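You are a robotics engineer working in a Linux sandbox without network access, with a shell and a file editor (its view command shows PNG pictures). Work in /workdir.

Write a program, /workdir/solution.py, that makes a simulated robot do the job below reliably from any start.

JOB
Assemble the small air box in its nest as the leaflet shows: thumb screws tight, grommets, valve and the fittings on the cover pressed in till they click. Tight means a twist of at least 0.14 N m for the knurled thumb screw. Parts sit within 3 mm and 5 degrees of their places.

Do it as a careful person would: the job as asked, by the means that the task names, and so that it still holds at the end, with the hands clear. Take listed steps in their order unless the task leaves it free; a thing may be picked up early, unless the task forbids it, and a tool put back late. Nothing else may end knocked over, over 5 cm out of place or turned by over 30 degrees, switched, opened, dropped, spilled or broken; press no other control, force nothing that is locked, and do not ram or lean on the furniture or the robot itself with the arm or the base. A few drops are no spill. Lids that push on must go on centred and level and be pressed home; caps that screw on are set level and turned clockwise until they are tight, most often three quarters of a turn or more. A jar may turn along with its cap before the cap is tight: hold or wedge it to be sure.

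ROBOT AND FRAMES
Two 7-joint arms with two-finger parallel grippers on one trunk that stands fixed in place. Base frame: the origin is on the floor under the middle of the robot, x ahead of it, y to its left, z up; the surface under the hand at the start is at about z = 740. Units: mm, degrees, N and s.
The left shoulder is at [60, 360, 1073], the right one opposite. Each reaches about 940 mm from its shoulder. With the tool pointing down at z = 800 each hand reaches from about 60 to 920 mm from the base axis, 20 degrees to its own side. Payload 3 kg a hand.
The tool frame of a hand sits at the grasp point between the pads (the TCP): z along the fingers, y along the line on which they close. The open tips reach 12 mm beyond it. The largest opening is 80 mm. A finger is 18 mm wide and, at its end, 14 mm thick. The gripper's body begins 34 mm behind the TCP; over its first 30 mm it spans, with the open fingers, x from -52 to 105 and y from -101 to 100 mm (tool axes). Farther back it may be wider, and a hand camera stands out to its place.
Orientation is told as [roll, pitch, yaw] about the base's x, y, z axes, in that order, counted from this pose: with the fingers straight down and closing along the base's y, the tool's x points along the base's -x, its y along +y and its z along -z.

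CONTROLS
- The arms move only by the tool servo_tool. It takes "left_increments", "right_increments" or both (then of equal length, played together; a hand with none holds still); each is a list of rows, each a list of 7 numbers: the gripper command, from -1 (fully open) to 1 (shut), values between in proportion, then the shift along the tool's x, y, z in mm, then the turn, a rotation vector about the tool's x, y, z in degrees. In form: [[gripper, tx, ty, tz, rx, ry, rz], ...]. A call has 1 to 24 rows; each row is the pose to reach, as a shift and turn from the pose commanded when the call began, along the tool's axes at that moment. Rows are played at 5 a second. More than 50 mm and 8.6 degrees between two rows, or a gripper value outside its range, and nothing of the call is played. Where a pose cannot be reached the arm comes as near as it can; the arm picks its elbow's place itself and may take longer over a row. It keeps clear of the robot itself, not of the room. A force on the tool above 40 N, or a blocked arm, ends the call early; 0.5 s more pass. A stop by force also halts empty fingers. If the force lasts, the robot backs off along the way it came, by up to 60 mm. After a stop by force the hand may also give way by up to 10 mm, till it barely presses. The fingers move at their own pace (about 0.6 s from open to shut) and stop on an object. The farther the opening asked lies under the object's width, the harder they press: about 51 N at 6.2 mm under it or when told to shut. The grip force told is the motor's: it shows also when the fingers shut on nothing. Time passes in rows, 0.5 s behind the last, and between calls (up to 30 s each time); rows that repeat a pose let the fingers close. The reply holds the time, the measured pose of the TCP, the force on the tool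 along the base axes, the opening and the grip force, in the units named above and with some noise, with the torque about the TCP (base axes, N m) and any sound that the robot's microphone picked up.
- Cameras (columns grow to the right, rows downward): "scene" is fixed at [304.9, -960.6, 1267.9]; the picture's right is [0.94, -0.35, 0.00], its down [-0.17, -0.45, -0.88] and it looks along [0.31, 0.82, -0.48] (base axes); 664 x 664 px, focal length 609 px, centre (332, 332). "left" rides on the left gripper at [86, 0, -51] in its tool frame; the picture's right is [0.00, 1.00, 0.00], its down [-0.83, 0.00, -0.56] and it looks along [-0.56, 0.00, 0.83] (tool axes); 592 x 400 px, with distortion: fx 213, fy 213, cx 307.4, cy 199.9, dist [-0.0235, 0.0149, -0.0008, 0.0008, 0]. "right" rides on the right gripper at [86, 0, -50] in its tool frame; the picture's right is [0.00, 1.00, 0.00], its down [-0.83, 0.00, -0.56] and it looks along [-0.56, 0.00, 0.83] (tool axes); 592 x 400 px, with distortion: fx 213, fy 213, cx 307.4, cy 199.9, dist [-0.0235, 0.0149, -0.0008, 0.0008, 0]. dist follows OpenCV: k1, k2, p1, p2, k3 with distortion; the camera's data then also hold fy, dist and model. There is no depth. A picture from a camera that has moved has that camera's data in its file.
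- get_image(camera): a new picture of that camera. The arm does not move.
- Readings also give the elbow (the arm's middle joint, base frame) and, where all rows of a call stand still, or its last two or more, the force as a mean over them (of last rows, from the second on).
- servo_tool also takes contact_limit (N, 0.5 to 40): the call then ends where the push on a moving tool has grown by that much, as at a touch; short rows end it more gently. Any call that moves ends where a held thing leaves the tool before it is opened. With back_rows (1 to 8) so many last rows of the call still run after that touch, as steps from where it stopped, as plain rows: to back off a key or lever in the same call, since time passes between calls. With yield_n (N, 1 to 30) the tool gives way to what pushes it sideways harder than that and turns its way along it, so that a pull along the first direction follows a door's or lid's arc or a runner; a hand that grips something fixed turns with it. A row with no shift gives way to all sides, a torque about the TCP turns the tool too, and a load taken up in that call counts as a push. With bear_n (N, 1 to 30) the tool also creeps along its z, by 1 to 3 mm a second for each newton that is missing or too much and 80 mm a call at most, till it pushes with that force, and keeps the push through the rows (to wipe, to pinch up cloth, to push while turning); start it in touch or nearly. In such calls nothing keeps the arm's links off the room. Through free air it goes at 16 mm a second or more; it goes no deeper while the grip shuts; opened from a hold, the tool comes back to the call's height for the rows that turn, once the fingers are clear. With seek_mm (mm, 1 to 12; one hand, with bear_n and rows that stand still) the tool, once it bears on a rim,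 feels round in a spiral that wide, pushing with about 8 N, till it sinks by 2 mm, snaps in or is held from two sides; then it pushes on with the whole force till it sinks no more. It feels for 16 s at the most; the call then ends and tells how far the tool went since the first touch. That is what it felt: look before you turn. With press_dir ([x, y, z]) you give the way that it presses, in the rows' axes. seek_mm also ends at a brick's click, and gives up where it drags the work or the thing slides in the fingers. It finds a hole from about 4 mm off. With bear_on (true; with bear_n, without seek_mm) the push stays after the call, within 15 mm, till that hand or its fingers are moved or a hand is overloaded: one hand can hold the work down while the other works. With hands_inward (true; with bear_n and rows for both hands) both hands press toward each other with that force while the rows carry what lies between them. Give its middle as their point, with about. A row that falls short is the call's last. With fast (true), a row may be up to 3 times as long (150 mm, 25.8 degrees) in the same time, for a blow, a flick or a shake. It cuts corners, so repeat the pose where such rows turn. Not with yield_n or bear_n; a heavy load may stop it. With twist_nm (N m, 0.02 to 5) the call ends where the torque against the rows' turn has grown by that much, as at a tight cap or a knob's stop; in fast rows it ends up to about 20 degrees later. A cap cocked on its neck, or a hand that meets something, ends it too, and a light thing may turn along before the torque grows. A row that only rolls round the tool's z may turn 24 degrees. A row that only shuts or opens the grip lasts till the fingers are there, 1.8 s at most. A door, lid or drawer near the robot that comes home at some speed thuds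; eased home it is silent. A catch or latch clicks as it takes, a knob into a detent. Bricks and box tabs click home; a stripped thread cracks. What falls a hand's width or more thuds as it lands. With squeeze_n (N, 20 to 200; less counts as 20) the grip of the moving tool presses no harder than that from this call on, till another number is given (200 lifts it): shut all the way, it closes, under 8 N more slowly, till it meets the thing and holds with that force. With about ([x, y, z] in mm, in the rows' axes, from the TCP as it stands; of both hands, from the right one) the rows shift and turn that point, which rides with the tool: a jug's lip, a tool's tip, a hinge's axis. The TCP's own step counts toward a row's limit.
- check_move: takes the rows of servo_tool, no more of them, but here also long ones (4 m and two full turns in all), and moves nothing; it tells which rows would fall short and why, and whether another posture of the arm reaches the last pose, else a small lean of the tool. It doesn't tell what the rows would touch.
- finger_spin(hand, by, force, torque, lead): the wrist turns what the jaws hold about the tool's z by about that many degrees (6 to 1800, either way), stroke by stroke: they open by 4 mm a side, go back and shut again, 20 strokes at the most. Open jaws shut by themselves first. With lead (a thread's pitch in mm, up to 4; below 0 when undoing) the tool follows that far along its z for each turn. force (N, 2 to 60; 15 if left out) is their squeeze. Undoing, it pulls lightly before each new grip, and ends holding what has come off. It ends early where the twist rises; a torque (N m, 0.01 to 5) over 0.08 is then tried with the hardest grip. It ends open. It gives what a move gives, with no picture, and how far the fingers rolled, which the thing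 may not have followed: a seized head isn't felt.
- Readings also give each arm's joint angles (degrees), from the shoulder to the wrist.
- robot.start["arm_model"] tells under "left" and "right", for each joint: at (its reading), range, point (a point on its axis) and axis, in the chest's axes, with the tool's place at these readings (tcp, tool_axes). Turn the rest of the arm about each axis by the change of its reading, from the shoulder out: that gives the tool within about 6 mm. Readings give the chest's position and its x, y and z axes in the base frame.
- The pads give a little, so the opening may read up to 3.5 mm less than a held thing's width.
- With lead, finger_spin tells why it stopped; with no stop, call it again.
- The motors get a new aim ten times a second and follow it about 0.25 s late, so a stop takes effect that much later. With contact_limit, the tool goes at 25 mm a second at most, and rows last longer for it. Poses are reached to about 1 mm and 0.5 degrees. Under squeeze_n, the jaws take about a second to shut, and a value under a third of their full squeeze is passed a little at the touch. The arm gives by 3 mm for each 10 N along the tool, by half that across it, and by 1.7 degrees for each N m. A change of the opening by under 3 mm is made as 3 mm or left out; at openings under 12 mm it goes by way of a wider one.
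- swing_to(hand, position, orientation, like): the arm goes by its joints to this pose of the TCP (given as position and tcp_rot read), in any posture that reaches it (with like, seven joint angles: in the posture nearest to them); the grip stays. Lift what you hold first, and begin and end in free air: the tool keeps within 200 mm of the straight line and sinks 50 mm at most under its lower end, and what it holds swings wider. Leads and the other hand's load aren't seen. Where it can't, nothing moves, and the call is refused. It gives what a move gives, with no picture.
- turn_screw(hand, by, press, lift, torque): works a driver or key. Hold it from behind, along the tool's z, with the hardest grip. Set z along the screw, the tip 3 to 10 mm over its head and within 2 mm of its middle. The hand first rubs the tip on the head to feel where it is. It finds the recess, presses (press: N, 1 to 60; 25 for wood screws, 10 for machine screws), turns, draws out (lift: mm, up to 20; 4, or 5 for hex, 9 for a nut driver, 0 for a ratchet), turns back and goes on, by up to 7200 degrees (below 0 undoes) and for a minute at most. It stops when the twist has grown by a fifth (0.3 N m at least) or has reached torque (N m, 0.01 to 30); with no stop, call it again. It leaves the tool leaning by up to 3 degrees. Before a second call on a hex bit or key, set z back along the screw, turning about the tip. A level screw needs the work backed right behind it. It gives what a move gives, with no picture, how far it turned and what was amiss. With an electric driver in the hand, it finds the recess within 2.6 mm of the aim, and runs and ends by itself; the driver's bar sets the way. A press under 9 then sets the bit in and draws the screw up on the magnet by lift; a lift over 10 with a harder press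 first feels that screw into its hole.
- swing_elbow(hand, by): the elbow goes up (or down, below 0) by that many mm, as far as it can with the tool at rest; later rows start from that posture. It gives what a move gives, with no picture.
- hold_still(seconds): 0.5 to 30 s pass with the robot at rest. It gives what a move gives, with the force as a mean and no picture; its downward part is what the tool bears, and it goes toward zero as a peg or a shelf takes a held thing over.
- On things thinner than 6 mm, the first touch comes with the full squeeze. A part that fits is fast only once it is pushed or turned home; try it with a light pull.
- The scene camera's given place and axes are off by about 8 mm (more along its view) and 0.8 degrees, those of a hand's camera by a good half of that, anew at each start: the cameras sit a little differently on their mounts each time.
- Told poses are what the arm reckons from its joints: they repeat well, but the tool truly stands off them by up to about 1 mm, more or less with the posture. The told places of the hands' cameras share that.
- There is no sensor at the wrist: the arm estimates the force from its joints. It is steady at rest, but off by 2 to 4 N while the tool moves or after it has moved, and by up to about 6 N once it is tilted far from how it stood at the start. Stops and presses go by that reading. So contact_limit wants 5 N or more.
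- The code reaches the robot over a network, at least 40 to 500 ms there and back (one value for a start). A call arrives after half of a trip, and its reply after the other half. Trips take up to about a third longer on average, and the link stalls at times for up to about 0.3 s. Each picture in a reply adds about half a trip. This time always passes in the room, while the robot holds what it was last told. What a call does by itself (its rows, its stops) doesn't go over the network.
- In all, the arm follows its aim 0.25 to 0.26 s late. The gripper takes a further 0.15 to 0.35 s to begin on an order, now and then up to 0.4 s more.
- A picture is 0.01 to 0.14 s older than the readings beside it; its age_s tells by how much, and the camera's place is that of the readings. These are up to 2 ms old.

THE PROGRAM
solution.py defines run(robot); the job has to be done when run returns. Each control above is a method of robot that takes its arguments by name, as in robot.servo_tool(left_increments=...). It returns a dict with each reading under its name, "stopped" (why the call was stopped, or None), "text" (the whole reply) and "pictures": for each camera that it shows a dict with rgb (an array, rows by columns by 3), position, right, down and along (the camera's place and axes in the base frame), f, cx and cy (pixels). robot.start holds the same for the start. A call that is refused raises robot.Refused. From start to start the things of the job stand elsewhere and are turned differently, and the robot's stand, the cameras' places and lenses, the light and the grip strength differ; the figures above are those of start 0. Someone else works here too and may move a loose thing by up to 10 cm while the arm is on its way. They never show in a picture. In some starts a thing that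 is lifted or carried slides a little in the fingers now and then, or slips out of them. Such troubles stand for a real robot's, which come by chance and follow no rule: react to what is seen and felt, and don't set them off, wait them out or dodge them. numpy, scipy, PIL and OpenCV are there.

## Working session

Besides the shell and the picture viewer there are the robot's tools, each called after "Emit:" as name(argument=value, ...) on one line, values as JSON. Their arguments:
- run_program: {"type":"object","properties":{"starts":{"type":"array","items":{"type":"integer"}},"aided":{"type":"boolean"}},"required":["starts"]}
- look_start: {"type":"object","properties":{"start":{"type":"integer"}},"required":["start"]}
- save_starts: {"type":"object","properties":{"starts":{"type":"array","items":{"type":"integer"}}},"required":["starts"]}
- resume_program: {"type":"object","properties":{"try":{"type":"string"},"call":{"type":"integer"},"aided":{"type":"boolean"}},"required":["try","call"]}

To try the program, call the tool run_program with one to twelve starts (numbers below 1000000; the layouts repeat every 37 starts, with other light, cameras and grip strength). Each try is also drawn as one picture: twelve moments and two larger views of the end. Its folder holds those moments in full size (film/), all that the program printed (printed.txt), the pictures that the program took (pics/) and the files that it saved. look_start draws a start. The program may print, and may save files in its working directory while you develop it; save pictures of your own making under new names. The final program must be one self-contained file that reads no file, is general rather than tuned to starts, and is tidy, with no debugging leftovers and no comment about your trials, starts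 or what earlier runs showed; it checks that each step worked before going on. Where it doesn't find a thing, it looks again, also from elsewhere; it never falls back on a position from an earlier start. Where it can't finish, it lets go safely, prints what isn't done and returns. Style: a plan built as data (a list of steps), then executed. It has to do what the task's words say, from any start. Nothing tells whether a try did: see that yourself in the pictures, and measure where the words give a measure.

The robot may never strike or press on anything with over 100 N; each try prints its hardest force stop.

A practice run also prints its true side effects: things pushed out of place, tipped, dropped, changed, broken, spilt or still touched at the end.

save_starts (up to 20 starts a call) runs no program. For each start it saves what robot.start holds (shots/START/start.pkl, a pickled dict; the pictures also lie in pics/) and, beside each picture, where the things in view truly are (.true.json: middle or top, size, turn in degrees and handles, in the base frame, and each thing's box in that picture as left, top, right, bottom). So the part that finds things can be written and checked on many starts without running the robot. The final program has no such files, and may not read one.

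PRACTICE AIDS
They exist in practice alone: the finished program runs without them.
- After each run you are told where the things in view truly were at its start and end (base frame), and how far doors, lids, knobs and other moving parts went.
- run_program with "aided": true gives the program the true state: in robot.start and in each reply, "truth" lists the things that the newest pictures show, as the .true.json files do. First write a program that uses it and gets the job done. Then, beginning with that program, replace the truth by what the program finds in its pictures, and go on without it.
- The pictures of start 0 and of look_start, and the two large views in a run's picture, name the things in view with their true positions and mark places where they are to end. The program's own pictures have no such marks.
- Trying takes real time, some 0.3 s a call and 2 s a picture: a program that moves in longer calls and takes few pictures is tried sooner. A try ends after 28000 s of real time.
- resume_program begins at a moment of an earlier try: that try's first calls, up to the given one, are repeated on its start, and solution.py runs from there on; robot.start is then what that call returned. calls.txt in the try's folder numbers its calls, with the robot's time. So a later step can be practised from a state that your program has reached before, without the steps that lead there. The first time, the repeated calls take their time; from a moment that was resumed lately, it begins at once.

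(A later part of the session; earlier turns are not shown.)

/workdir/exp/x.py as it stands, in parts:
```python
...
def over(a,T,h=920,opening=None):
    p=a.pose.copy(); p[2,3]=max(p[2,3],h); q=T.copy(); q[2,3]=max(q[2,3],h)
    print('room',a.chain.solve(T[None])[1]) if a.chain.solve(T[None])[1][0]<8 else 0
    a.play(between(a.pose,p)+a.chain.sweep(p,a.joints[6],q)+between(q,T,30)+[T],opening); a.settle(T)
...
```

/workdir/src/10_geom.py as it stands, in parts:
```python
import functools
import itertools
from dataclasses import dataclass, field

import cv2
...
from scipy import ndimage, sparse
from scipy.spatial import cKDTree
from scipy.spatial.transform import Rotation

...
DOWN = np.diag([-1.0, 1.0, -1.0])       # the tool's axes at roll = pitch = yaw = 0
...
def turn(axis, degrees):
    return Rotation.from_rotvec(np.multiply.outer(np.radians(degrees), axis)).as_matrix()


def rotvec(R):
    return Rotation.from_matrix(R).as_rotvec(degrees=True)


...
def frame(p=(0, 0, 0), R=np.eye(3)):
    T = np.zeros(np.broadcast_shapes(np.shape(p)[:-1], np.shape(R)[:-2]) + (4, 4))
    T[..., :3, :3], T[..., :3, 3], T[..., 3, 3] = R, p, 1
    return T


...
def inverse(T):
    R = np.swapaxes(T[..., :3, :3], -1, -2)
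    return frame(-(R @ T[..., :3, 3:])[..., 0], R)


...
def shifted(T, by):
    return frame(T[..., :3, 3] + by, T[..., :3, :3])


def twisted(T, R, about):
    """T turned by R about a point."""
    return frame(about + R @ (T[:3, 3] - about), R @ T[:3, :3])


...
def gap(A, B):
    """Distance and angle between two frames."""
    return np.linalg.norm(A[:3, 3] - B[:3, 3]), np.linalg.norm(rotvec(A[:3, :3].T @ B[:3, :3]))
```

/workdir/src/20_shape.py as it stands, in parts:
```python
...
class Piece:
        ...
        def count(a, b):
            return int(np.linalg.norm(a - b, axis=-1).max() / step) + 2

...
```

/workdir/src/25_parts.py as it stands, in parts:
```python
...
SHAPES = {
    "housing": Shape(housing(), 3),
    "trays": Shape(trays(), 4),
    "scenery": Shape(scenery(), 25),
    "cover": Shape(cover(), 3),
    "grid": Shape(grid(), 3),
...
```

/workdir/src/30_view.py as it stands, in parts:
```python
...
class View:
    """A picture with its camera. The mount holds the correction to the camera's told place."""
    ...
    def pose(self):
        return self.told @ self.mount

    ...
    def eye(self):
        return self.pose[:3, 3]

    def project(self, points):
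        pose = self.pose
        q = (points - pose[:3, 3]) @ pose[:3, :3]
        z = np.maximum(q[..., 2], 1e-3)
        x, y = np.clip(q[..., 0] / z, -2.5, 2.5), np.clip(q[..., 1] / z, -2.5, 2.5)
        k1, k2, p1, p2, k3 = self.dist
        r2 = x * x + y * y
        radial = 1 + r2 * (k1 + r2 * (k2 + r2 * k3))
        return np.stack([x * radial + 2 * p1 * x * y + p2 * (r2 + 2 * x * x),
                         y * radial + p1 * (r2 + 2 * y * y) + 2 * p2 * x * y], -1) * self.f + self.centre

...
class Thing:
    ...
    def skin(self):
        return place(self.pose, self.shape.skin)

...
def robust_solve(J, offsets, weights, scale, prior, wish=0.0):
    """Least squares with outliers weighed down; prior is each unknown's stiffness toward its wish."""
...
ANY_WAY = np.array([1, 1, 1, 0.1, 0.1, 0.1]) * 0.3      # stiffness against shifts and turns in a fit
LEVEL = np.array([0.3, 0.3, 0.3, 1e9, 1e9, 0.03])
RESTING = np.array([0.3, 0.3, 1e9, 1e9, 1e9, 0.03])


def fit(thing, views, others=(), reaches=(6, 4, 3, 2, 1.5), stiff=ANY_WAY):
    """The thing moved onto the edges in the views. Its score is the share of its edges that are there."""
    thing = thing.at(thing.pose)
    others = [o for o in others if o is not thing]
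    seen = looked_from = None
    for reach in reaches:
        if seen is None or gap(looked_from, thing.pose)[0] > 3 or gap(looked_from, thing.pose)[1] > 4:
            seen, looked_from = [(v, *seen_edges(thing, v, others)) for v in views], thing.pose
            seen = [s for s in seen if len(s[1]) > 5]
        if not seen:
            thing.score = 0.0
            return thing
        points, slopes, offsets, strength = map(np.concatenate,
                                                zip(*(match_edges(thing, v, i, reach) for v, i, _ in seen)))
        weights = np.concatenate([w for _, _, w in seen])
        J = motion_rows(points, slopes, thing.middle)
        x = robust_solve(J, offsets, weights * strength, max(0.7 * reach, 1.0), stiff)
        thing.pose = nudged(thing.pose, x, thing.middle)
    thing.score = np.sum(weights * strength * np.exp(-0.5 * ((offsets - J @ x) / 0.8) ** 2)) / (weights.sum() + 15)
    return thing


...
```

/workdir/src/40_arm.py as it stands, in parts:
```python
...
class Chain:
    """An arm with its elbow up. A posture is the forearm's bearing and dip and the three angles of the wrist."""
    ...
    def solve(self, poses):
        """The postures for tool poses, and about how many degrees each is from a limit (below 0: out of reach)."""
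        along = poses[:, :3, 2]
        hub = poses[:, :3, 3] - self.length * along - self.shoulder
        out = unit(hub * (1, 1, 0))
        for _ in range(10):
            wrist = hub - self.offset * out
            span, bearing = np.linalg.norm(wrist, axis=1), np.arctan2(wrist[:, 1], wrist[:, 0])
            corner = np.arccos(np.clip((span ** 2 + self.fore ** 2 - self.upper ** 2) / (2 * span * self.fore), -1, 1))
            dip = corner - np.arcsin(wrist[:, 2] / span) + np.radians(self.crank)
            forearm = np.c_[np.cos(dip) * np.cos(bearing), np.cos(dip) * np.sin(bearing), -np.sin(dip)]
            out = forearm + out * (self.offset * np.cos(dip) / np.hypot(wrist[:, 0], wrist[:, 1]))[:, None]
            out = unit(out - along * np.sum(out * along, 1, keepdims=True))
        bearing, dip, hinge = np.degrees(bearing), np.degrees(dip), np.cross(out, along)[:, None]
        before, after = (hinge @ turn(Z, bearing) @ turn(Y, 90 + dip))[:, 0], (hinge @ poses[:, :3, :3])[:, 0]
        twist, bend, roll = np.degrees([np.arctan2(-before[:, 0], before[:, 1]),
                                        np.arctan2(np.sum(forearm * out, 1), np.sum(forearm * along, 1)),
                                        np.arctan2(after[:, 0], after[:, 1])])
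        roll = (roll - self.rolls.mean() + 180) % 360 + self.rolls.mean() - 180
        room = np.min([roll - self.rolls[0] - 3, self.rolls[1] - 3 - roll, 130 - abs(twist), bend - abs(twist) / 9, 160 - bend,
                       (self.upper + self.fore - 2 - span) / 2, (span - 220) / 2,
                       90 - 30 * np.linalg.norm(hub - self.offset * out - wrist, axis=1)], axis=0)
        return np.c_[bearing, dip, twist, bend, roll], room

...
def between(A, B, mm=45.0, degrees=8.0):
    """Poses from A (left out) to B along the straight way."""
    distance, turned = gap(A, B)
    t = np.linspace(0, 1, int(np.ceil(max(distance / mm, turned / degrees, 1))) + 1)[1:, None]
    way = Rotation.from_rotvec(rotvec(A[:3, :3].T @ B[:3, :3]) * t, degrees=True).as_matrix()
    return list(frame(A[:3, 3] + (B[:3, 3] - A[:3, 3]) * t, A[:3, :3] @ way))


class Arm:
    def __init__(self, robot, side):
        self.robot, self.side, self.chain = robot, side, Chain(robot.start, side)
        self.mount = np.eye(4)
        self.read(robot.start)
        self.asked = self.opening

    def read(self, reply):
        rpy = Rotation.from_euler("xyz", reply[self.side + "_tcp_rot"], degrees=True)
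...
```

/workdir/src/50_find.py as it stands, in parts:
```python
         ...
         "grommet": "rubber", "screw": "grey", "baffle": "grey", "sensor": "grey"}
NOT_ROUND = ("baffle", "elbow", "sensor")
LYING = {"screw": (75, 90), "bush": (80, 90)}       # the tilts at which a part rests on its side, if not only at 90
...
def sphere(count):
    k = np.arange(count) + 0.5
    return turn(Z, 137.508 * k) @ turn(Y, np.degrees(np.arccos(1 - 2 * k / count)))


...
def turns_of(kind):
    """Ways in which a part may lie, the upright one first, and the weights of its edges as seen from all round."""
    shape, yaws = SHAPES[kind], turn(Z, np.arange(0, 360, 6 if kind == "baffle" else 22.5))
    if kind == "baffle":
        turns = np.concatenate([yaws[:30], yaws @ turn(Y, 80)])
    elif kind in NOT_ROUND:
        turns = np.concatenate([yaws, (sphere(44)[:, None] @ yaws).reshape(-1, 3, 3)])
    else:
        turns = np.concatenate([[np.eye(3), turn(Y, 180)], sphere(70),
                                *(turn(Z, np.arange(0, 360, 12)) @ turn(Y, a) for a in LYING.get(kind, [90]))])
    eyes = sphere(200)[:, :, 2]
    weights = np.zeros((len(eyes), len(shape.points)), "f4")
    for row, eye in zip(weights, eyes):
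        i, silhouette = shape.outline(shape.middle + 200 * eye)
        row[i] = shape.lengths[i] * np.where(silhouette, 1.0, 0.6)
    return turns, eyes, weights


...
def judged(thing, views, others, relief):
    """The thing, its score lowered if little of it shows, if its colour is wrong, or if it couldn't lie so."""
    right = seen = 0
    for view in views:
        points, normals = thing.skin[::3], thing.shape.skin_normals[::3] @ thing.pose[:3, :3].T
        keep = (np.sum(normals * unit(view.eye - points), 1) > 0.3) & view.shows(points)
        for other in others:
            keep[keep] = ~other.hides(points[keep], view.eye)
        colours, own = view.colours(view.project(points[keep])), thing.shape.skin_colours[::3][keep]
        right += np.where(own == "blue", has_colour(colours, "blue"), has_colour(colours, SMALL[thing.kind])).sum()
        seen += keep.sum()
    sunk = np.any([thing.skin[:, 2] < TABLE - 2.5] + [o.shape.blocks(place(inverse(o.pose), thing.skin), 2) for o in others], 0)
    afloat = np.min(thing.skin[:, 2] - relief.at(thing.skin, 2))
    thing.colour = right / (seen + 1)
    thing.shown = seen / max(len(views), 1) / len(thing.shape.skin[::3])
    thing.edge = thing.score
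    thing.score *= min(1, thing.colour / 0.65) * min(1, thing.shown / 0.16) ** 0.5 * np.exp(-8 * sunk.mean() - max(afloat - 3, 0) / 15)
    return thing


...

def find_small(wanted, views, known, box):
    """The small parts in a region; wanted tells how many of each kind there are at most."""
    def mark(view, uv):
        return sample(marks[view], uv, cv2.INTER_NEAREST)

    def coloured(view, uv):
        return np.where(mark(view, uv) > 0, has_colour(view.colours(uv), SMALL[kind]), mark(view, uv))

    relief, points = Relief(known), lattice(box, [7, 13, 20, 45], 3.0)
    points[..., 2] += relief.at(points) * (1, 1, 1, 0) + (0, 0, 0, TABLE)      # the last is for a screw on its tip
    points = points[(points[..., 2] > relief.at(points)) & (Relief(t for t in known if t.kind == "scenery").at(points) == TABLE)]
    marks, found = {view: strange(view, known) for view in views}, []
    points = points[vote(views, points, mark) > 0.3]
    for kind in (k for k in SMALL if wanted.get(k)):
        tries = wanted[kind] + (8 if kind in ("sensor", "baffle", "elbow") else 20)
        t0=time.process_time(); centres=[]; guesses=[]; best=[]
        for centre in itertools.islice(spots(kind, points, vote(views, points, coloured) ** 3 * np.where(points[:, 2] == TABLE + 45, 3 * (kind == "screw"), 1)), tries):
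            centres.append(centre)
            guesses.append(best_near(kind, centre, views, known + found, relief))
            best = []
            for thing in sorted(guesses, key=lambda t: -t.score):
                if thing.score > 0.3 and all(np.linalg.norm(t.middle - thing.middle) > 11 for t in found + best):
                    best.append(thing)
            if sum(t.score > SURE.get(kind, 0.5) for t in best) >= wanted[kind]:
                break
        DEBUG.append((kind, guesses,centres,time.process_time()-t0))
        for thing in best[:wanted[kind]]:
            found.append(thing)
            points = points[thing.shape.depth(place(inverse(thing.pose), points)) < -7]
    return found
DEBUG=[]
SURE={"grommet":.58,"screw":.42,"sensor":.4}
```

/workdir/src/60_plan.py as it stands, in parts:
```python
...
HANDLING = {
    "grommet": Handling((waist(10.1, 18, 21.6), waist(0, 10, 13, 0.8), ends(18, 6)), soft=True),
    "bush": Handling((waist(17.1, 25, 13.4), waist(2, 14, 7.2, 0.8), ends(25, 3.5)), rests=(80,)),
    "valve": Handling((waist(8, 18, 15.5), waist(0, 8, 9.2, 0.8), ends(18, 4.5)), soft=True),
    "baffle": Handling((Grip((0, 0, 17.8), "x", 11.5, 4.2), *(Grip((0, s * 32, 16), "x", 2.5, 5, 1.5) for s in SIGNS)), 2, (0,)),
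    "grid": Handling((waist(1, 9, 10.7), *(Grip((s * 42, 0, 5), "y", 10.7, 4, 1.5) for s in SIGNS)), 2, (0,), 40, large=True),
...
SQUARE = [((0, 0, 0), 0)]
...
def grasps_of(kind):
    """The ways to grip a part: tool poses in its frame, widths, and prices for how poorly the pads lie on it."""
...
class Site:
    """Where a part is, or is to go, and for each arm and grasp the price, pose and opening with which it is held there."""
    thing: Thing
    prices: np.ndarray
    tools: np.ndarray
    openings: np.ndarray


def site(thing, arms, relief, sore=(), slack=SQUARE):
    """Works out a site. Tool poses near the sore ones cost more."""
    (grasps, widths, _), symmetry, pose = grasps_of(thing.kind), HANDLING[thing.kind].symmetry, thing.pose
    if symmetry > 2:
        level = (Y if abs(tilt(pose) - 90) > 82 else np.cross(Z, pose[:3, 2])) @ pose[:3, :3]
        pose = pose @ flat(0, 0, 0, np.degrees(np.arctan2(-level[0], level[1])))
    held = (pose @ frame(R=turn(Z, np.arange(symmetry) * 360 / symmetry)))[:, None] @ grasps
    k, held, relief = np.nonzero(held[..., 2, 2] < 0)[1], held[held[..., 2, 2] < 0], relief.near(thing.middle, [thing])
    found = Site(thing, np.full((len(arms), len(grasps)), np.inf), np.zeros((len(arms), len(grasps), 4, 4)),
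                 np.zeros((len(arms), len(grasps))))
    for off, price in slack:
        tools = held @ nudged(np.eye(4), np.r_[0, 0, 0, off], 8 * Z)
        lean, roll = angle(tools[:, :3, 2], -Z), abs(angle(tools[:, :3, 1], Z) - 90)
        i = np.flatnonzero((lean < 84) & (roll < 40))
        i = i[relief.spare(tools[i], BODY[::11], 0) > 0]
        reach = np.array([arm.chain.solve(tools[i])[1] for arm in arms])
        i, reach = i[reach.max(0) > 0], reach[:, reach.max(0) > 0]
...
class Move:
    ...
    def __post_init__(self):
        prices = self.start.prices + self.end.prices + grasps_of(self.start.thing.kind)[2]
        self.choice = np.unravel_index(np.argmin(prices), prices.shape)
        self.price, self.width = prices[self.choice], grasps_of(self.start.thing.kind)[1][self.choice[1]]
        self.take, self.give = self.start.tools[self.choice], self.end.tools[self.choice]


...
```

```bash
cd /workdir && cp -r src src_c4 && python3 - <<'E'
import re
def sub(f,a,b,n=1):
    s=open(f).read(); assert s.count(a)>=1,(f,a); open(f,'w').write(s.replace(a,b) if n==0 else s.replace(a,b,n))
f='src/10_geom.py'
sub(f,"import functools\n","import copy\nimport functools\n")
sub(f,"from dataclasses import dataclass, field\n","from dataclasses import dataclass\n")
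sub(f,"from scipy.spatial import cKDTree\n","")
sub(f,"def twisted(","""def raised(T, by):
    return shifted(T, by * Z)


def twisted(""")
f='src/30_view.py'
sub(f,'''    def project(self, points):''','''    def from_tool(self):
        """The same view in the frame of the camera's hand."""
        view = copy.copy(self)
        view.told, view.tool = inverse(self.tool) @ self.told, np.eye(4)
        return view

    def project(self, points):''')
sub(f,'''def fit(thing, views, others=(), reaches=(6, 4, 3, 2, 1.5), stiff=ANY_WAY):
    """The thing moved onto the edges in the views. Its score is the share of its edges that are there."""''','''def fit(thing, views, others=(), reaches=(6, 4, 3, 2, 1.5), stiff=ANY_WAY, anchor=None):
    """The thing moved onto the edges in the views, and drawn toward the anchor's pose if there is one.
    Its score is the share of its edges that are there."""''')
sub(f,'''        x = robust_solve(J, offsets, weights * strength, max(0.7 * reach, 1.0), stiff)
''','''        wish = np.r_[anchor.middle - thing.middle, rotvec(anchor.pose[:3, :3] @ thing.pose[:3, :3].T)] if anchor else 0.0
        x = robust_solve(J, offsets, weights * strength, max(0.7 * reach, 1.0), stiff, wish)
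''')
sub(f,'''RESTING = np.array([0.3, 0.3, 1e9, 1e9, 1e9, 0.03])
''','''RESTING = np.array([0.3, 0.3, 1e9, 1e9, 1e9, 0.03])
SLIDING = np.array([1, 1, 1e9, 1e9, 1e9, 1])
IN_JAWS = np.array([6, 3, 1.5, 1, 0.15, 1])             # in the tool frame
''')
f='src/40_arm.py'
sub(f,'''(span - 220) / 2,
''','''(span - 220) / 2,
                       (np.sign(self.shoulder[1]) * poses[:, 1, 3] + 300) / 4,
''')
s=open(f).read(); i=s.index('class Arm:')
s=s[:i]+'''class Setback(Exception):
    """Something did not go as planned."""


class Arm:
    """An arm and its hand. What the hand holds is a thing whose pose is in the tool frame."""

    def __init__(self, robot, side):
        self.robot, self.side, self.chain = robot, side, Chain(robot.start, side)
        self.mount, self.held, self.clicks = np.eye(4), None, 0
        self.home = frame((360, np.sign(self.chain.shoulder[1]) * 470, 1010), DOWN)
        self.read(robot.start)
        self.asked = self.opening

    def read(self, reply):
        rpy = Rotation.from_euler("xyz", reply[self.side + "_tcp_rot"], degrees=True)
        self.pose = frame(reply[self.side + "_position"], rpy.as_matrix() @ DOWN)
        self.opening, self.grip_force, self.torque = (reply[self.side + key] for key in ("_gripper_width", "_finger_force", "_ft_torque"))
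        self.trouble = reply.get("stopped") or next((key for key in reply if "out of reach" in key), "")
        self.clicks += any(word in str(reply.get("heard")) for word in ("snap", "click"))
        self.reply = reply

    def rows(self, poses):
        steps = inverse(self.pose) @ np.array(poses)
        rows = np.c_[np.full(len(steps), 1 - self.asked / 40), steps[:, :3, 3], rotvec(steps[:, :3, :3])]
        return {self.side + "_increments": rows.tolist()}

    def play(self, poses, opening=None, **options):
        """Runs through the poses. False if the arm was stopped or fell short."""
        self.asked = self.asked if opening is None else float(np.clip(opening, 0, 80))
        for first in range(0, len(poses), 24):
            self.read(self.robot.servo_tool(**self.rows(poses[first:first + 24]), **options))
            if self.trouble:
                return False
        return True

    def follow(self, poses, opening=None):
        """Runs through poses in free air and comes to rest at the last."""
        if not self.play(poses + poses[-1:], opening):
            raise Setback(f"the {self.side} arm stopped: {self.trouble}")

    def move(self, pose, opening=None, speed=150.0):
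        self.follow(between(self.pose, pose, speed / 5), opening)

    def settle(self, pose):
        """Goes to a pose close by and takes out what the move leaves over."""
        for _ in range(3):
            if gap(self.pose, pose)[0] > 0.3:
                self.move(pose)

    def feel(self, pose):
        """Goes slowly to a pose below, or till the hand touches something. Tells by how much it stays too high."""
        self.play(between(self.pose, pose, 2.2) + [pose], contact_limit=6)
        return self.pose[2, 3] - pose[2, 3]

    def bear(self, force, rows=6, **options):
        """Pushes straight down with a force."""
        self.play([self.pose] * rows, bear_n=force, press_dir=(-self.pose[2, :3]).tolist(), **options)

    def jaws(self, opening, **options):
        self.play([self.pose], opening, **options)

    def look(self):
        picture = self.robot.get_image(camera=self.side)["pictures"][self.side]
        return View(picture, self.mount, self.pose, self.opening)
'''
open(f,'w').write(s)

f='src/50_find.py'
sub(f,'''    thing.colour = right / (seen + 1)
    thing.shown = seen / max(len(views), 1) / len(thing.shape.skin[::3])
    thing.edge = thing.score
    thing.score *= min(1, thing.colour / 0.65) * min(1, thing.shown / 0.16) ** 0.5 * np.exp(-8 * sunk.mean() - max(afloat - 3, 0) / 15)
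''','''    colour, shown = right / (seen + 1), seen / max(len(views), 1) / len(thing.shape.skin[::3])
    thing.score *= min(1, colour / 0.65) * min(1, shown / 0.16) ** 0.5 * np.exp(-8 * sunk.mean() - max(afloat - 3, 0) / 15)
''')
sub(f,"        t0=time.process_time(); centres=[]; guesses=[]; best=[]\n","        guesses, best = [], []\n")
sub(f,"            centres.append(centre)\n","")
sub(f,"        DEBUG.append((kind, guesses,centres,time.process_time()-t0))\n","")
sub(f,'''DEBUG=[]
SURE={"grommet":.58,"screw":.42,"sensor":.4}''','')
sub(f,'''NOT_ROUND = (''','''LIKELY, SURE = 0.3, {"grommet": 0.58, "screw": 0.42, "sensor": 0.4}       # scores at which a part is believed, and beyond doubt
NOT_ROUND = (''')
sub(f,"thing.score > 0.3 and all(","thing.score > LIKELY and all(")
sub(f,'''def find_small(wanted, views, known, box):
    """The small parts in a region; wanted tells how many of each kind there are at most."""''','''def find_small(wanted, views, known, box, refuted=()):
    """The small parts in a region, but for the refuted ones; wanted tells how many of each kind there are at most."""''')
sub(f,"for t in found + best):","for t in found + best + [t for t in refuted if t.kind == kind]):")
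sub(f,'''        turns = np.concatenate([[np.eye(3), turn(Y, 180)], sphere(70),
                                *(turn(Z, np.arange(0, 360, 12)) @ turn(Y, a) for a in LYING.get(kind, [90]))])''','''        tilts = LYING.get(kind, [90]) if shape.radius < 23 or kind == "screw" else (10, 20)
        turns = np.concatenate([[np.eye(3), turn(Y, 180)], sphere(70), *(turn(Z, np.arange(0, 360, 12)) @ turn(Y, a) for a in tilts)])''')

f='src/60_plan.py'
sub(f,'''    thing: Thing
    prices: np.ndarray''','''    thing: Thing
    grasps: tuple
    prices: np.ndarray''')
sub(f,'''def site(thing, arms, relief, sore=(), slack=SQUARE):
    """Works out a site. Tool poses near the sore ones cost more."""
    (grasps, widths, _), symmetry, pose = grasps_of(thing.kind), HANDLING[thing.kind].symmetry, thing.pose
''','''def site(thing, arms, relief, sore=(), slack=SQUARE, choice=None):
    """Works out a site for a choice of grasps, or for all. Tool poses near the sore ones cost more."""
    choice = choice or grasps_of(thing.kind)
    (grasps, widths, _), symmetry, pose = choice, HANDLING[thing.kind].symmetry, thing.pose
''')
sub(f,"found = Site(thing, np.full(","found = Site(thing, choice, np.full(")
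sub(f,'''        prices = self.start.prices + self.end.prices + grasps_of(self.start.thing.kind)[2]
        self.choice = np.unravel_index(np.argmin(prices), prices.shape)
        self.price, self.width = prices[self.choice], grasps_of(self.start.thing.kind)[1][self.choice[1]]
        self.take, self.give = self.start.tools[self.choice], self.end.tools[self.choice]
''','''        prices = self.start.prices + self.end.prices + self.start.grasps[2]
        self.arm, k = np.unravel_index(np.argmin(prices), prices.shape)
        self.price, self.grasp, self.width = prices[self.arm, k], self.start.grasps[0][k], self.start.grasps[1][k]
        self.take, self.opening, self.give = self.start.tools[self.arm, k], self.start.openings[self.arm, k], self.end.tools[self.arm, k]
''')
E
python3 -c "
import sys; sys.path.insert(0,'tools')
from dev import *
print({k:round(s.radius,1) for k,s in SHAPES.items()})"; grep -n "rows\b\|stopped" runs/010_start0/printed.txt | head -5; grep -h "grip\|snap" runs/010_start0/printed.txt runs/015_start0/printed.txt | cut -c1-260 | head -20
```

```text
{'housing': np.float64(160.3), 'trays': np.float64(283.2), 'scenery': np.float64(798.4), 'cover': np.float64(117.9), 'grid': np.float64(100.5), 'filter': np.float64(110.6), 'baffle': np.float64(56.8), 'grommet': np.float64(14.1), 'bush': np.float64(14.2), 'valve': np.float64(11.9), 'screw': np.float64(24.0), 'bung': np.float64(13.1), 'straightener': np.float64(23.6), 'cap': np.float64(30.6), 'elbow': np.float64(21.2), 'sensor': np.float64(25.1)}
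4:lower: t=27 p [576.9  69.6 780.9] F [ 1.1 -0.3  1.5] w 20.0 gf 15.8 {'stopped': "stopped in row 11 (left hand): the force on the tool changed by as much as was asked; the commanded pose now lies on the row's line, as far along as the tool got"}
11:lower: t=66 p [576.6  70.6 805.2] F [0.4 0.4 0.8] w 12.8 gf 30.1 {'stopped': "stopped in row 4 (left hand): the force on the tool changed by as much as was asked; the commanded pose now lies on the row's line, as far along as the tool got"}
19:lower: t=109 p [588.2   7.  780.2] F [ 1.1  0.7 -0.4] w 14.8 gf 24.2 {'stopped': "stopped in row 8 (left hand): the force on the tool changed by as much as was asked; the commanded pose now lies on the row's line, as far along as the tool got"}
21:press: t=120 p [588.3   6.9 782.7] F [0.7 1.  1.3] w 0.1 gf 0.5 {'stopped': 'stopped in row 4 (left hand): the force on the tool passed its limit at 40 N (the readings are from after the stop); the commanded pose is now the measured one', 'heard': 'snap'}
25:lower: t=153 p [609.5 -31.4 776.1] F [ 1.7 -0.6  1.5] w 11.2 gf 29.7 {'stopped': "stopped in row 22 (right hand): the force on the tool changed by as much as was asked; the commanded pose now lies on the row's line, as far along as the tool got"}
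grip: t=15 p [523.6 139.7 762.9] F [0.4 1.2 0.8] w 18.1 gf 2.6 {}
press: t=46 p [576.7  70.1 787.4] F [-8.8  6.8 29.7] w 0.0 gf 9.2 {'heard': 'snap'}
grip: t=58 p [490.5 -80.  770.4] F [0.9 0.4 1.2] w 12.8 gf 30.2 {}
grip: t=97 p [624.7 107.8 763.2] F [-0.5  0.4 -0.4] w 14.4 gf 21.0 {}
press: t=120 p [588.3   6.9 782.7] F [0.7 1.  1.3] w 0.1 gf 0.5 {'stopped': 'stopped in row 4 (left hand): the force on the tool passed its limit at 40 N (the readings are from after the stop); the commanded pose is now the measured one', 'heard': 'snap'}
grip: t=137 p [ 625.1 -568.   765.3] F [0.8 0.3 0.6] w 11.3 gf 23.8 {}
grip: t=508 p [ 686.4 -121.   841.9] F [ 0.4 -0.1  1.9] w 20.2 gf 51.2 {}
grip: t=537 p [ 747.8 -321.2  777.3] F [ 0.5 -0.2  1.7] w 16.1 gf 29.8 {}
press30: t=564 p [638.3  -2.5 860.1] F [-6.2 -6.6 30.5] w 0.0 gf 26.6 {'heard': 'snap'}
grip: t=576 p [ 791.9 -248.4  769.2] F [-0.5  0.4  0.5] w 17.2 gf 29.1 {}
grip: t=616 p [ 809.3 -305.7  781.1] F [0.5 0.3 0.1] w 10.9 gf 26.5 {}
grip: t=644 p [ 754.4 -384.5  779.8] F [0.1 0.1 1.2] w 37.1 gf 27.1 {}
press18: t=670 p [609.8 -96.5 889.5] F [-6.5 -3.1 16.8] w 0.0 gf 6.5 {'heard': 'snap'}
```

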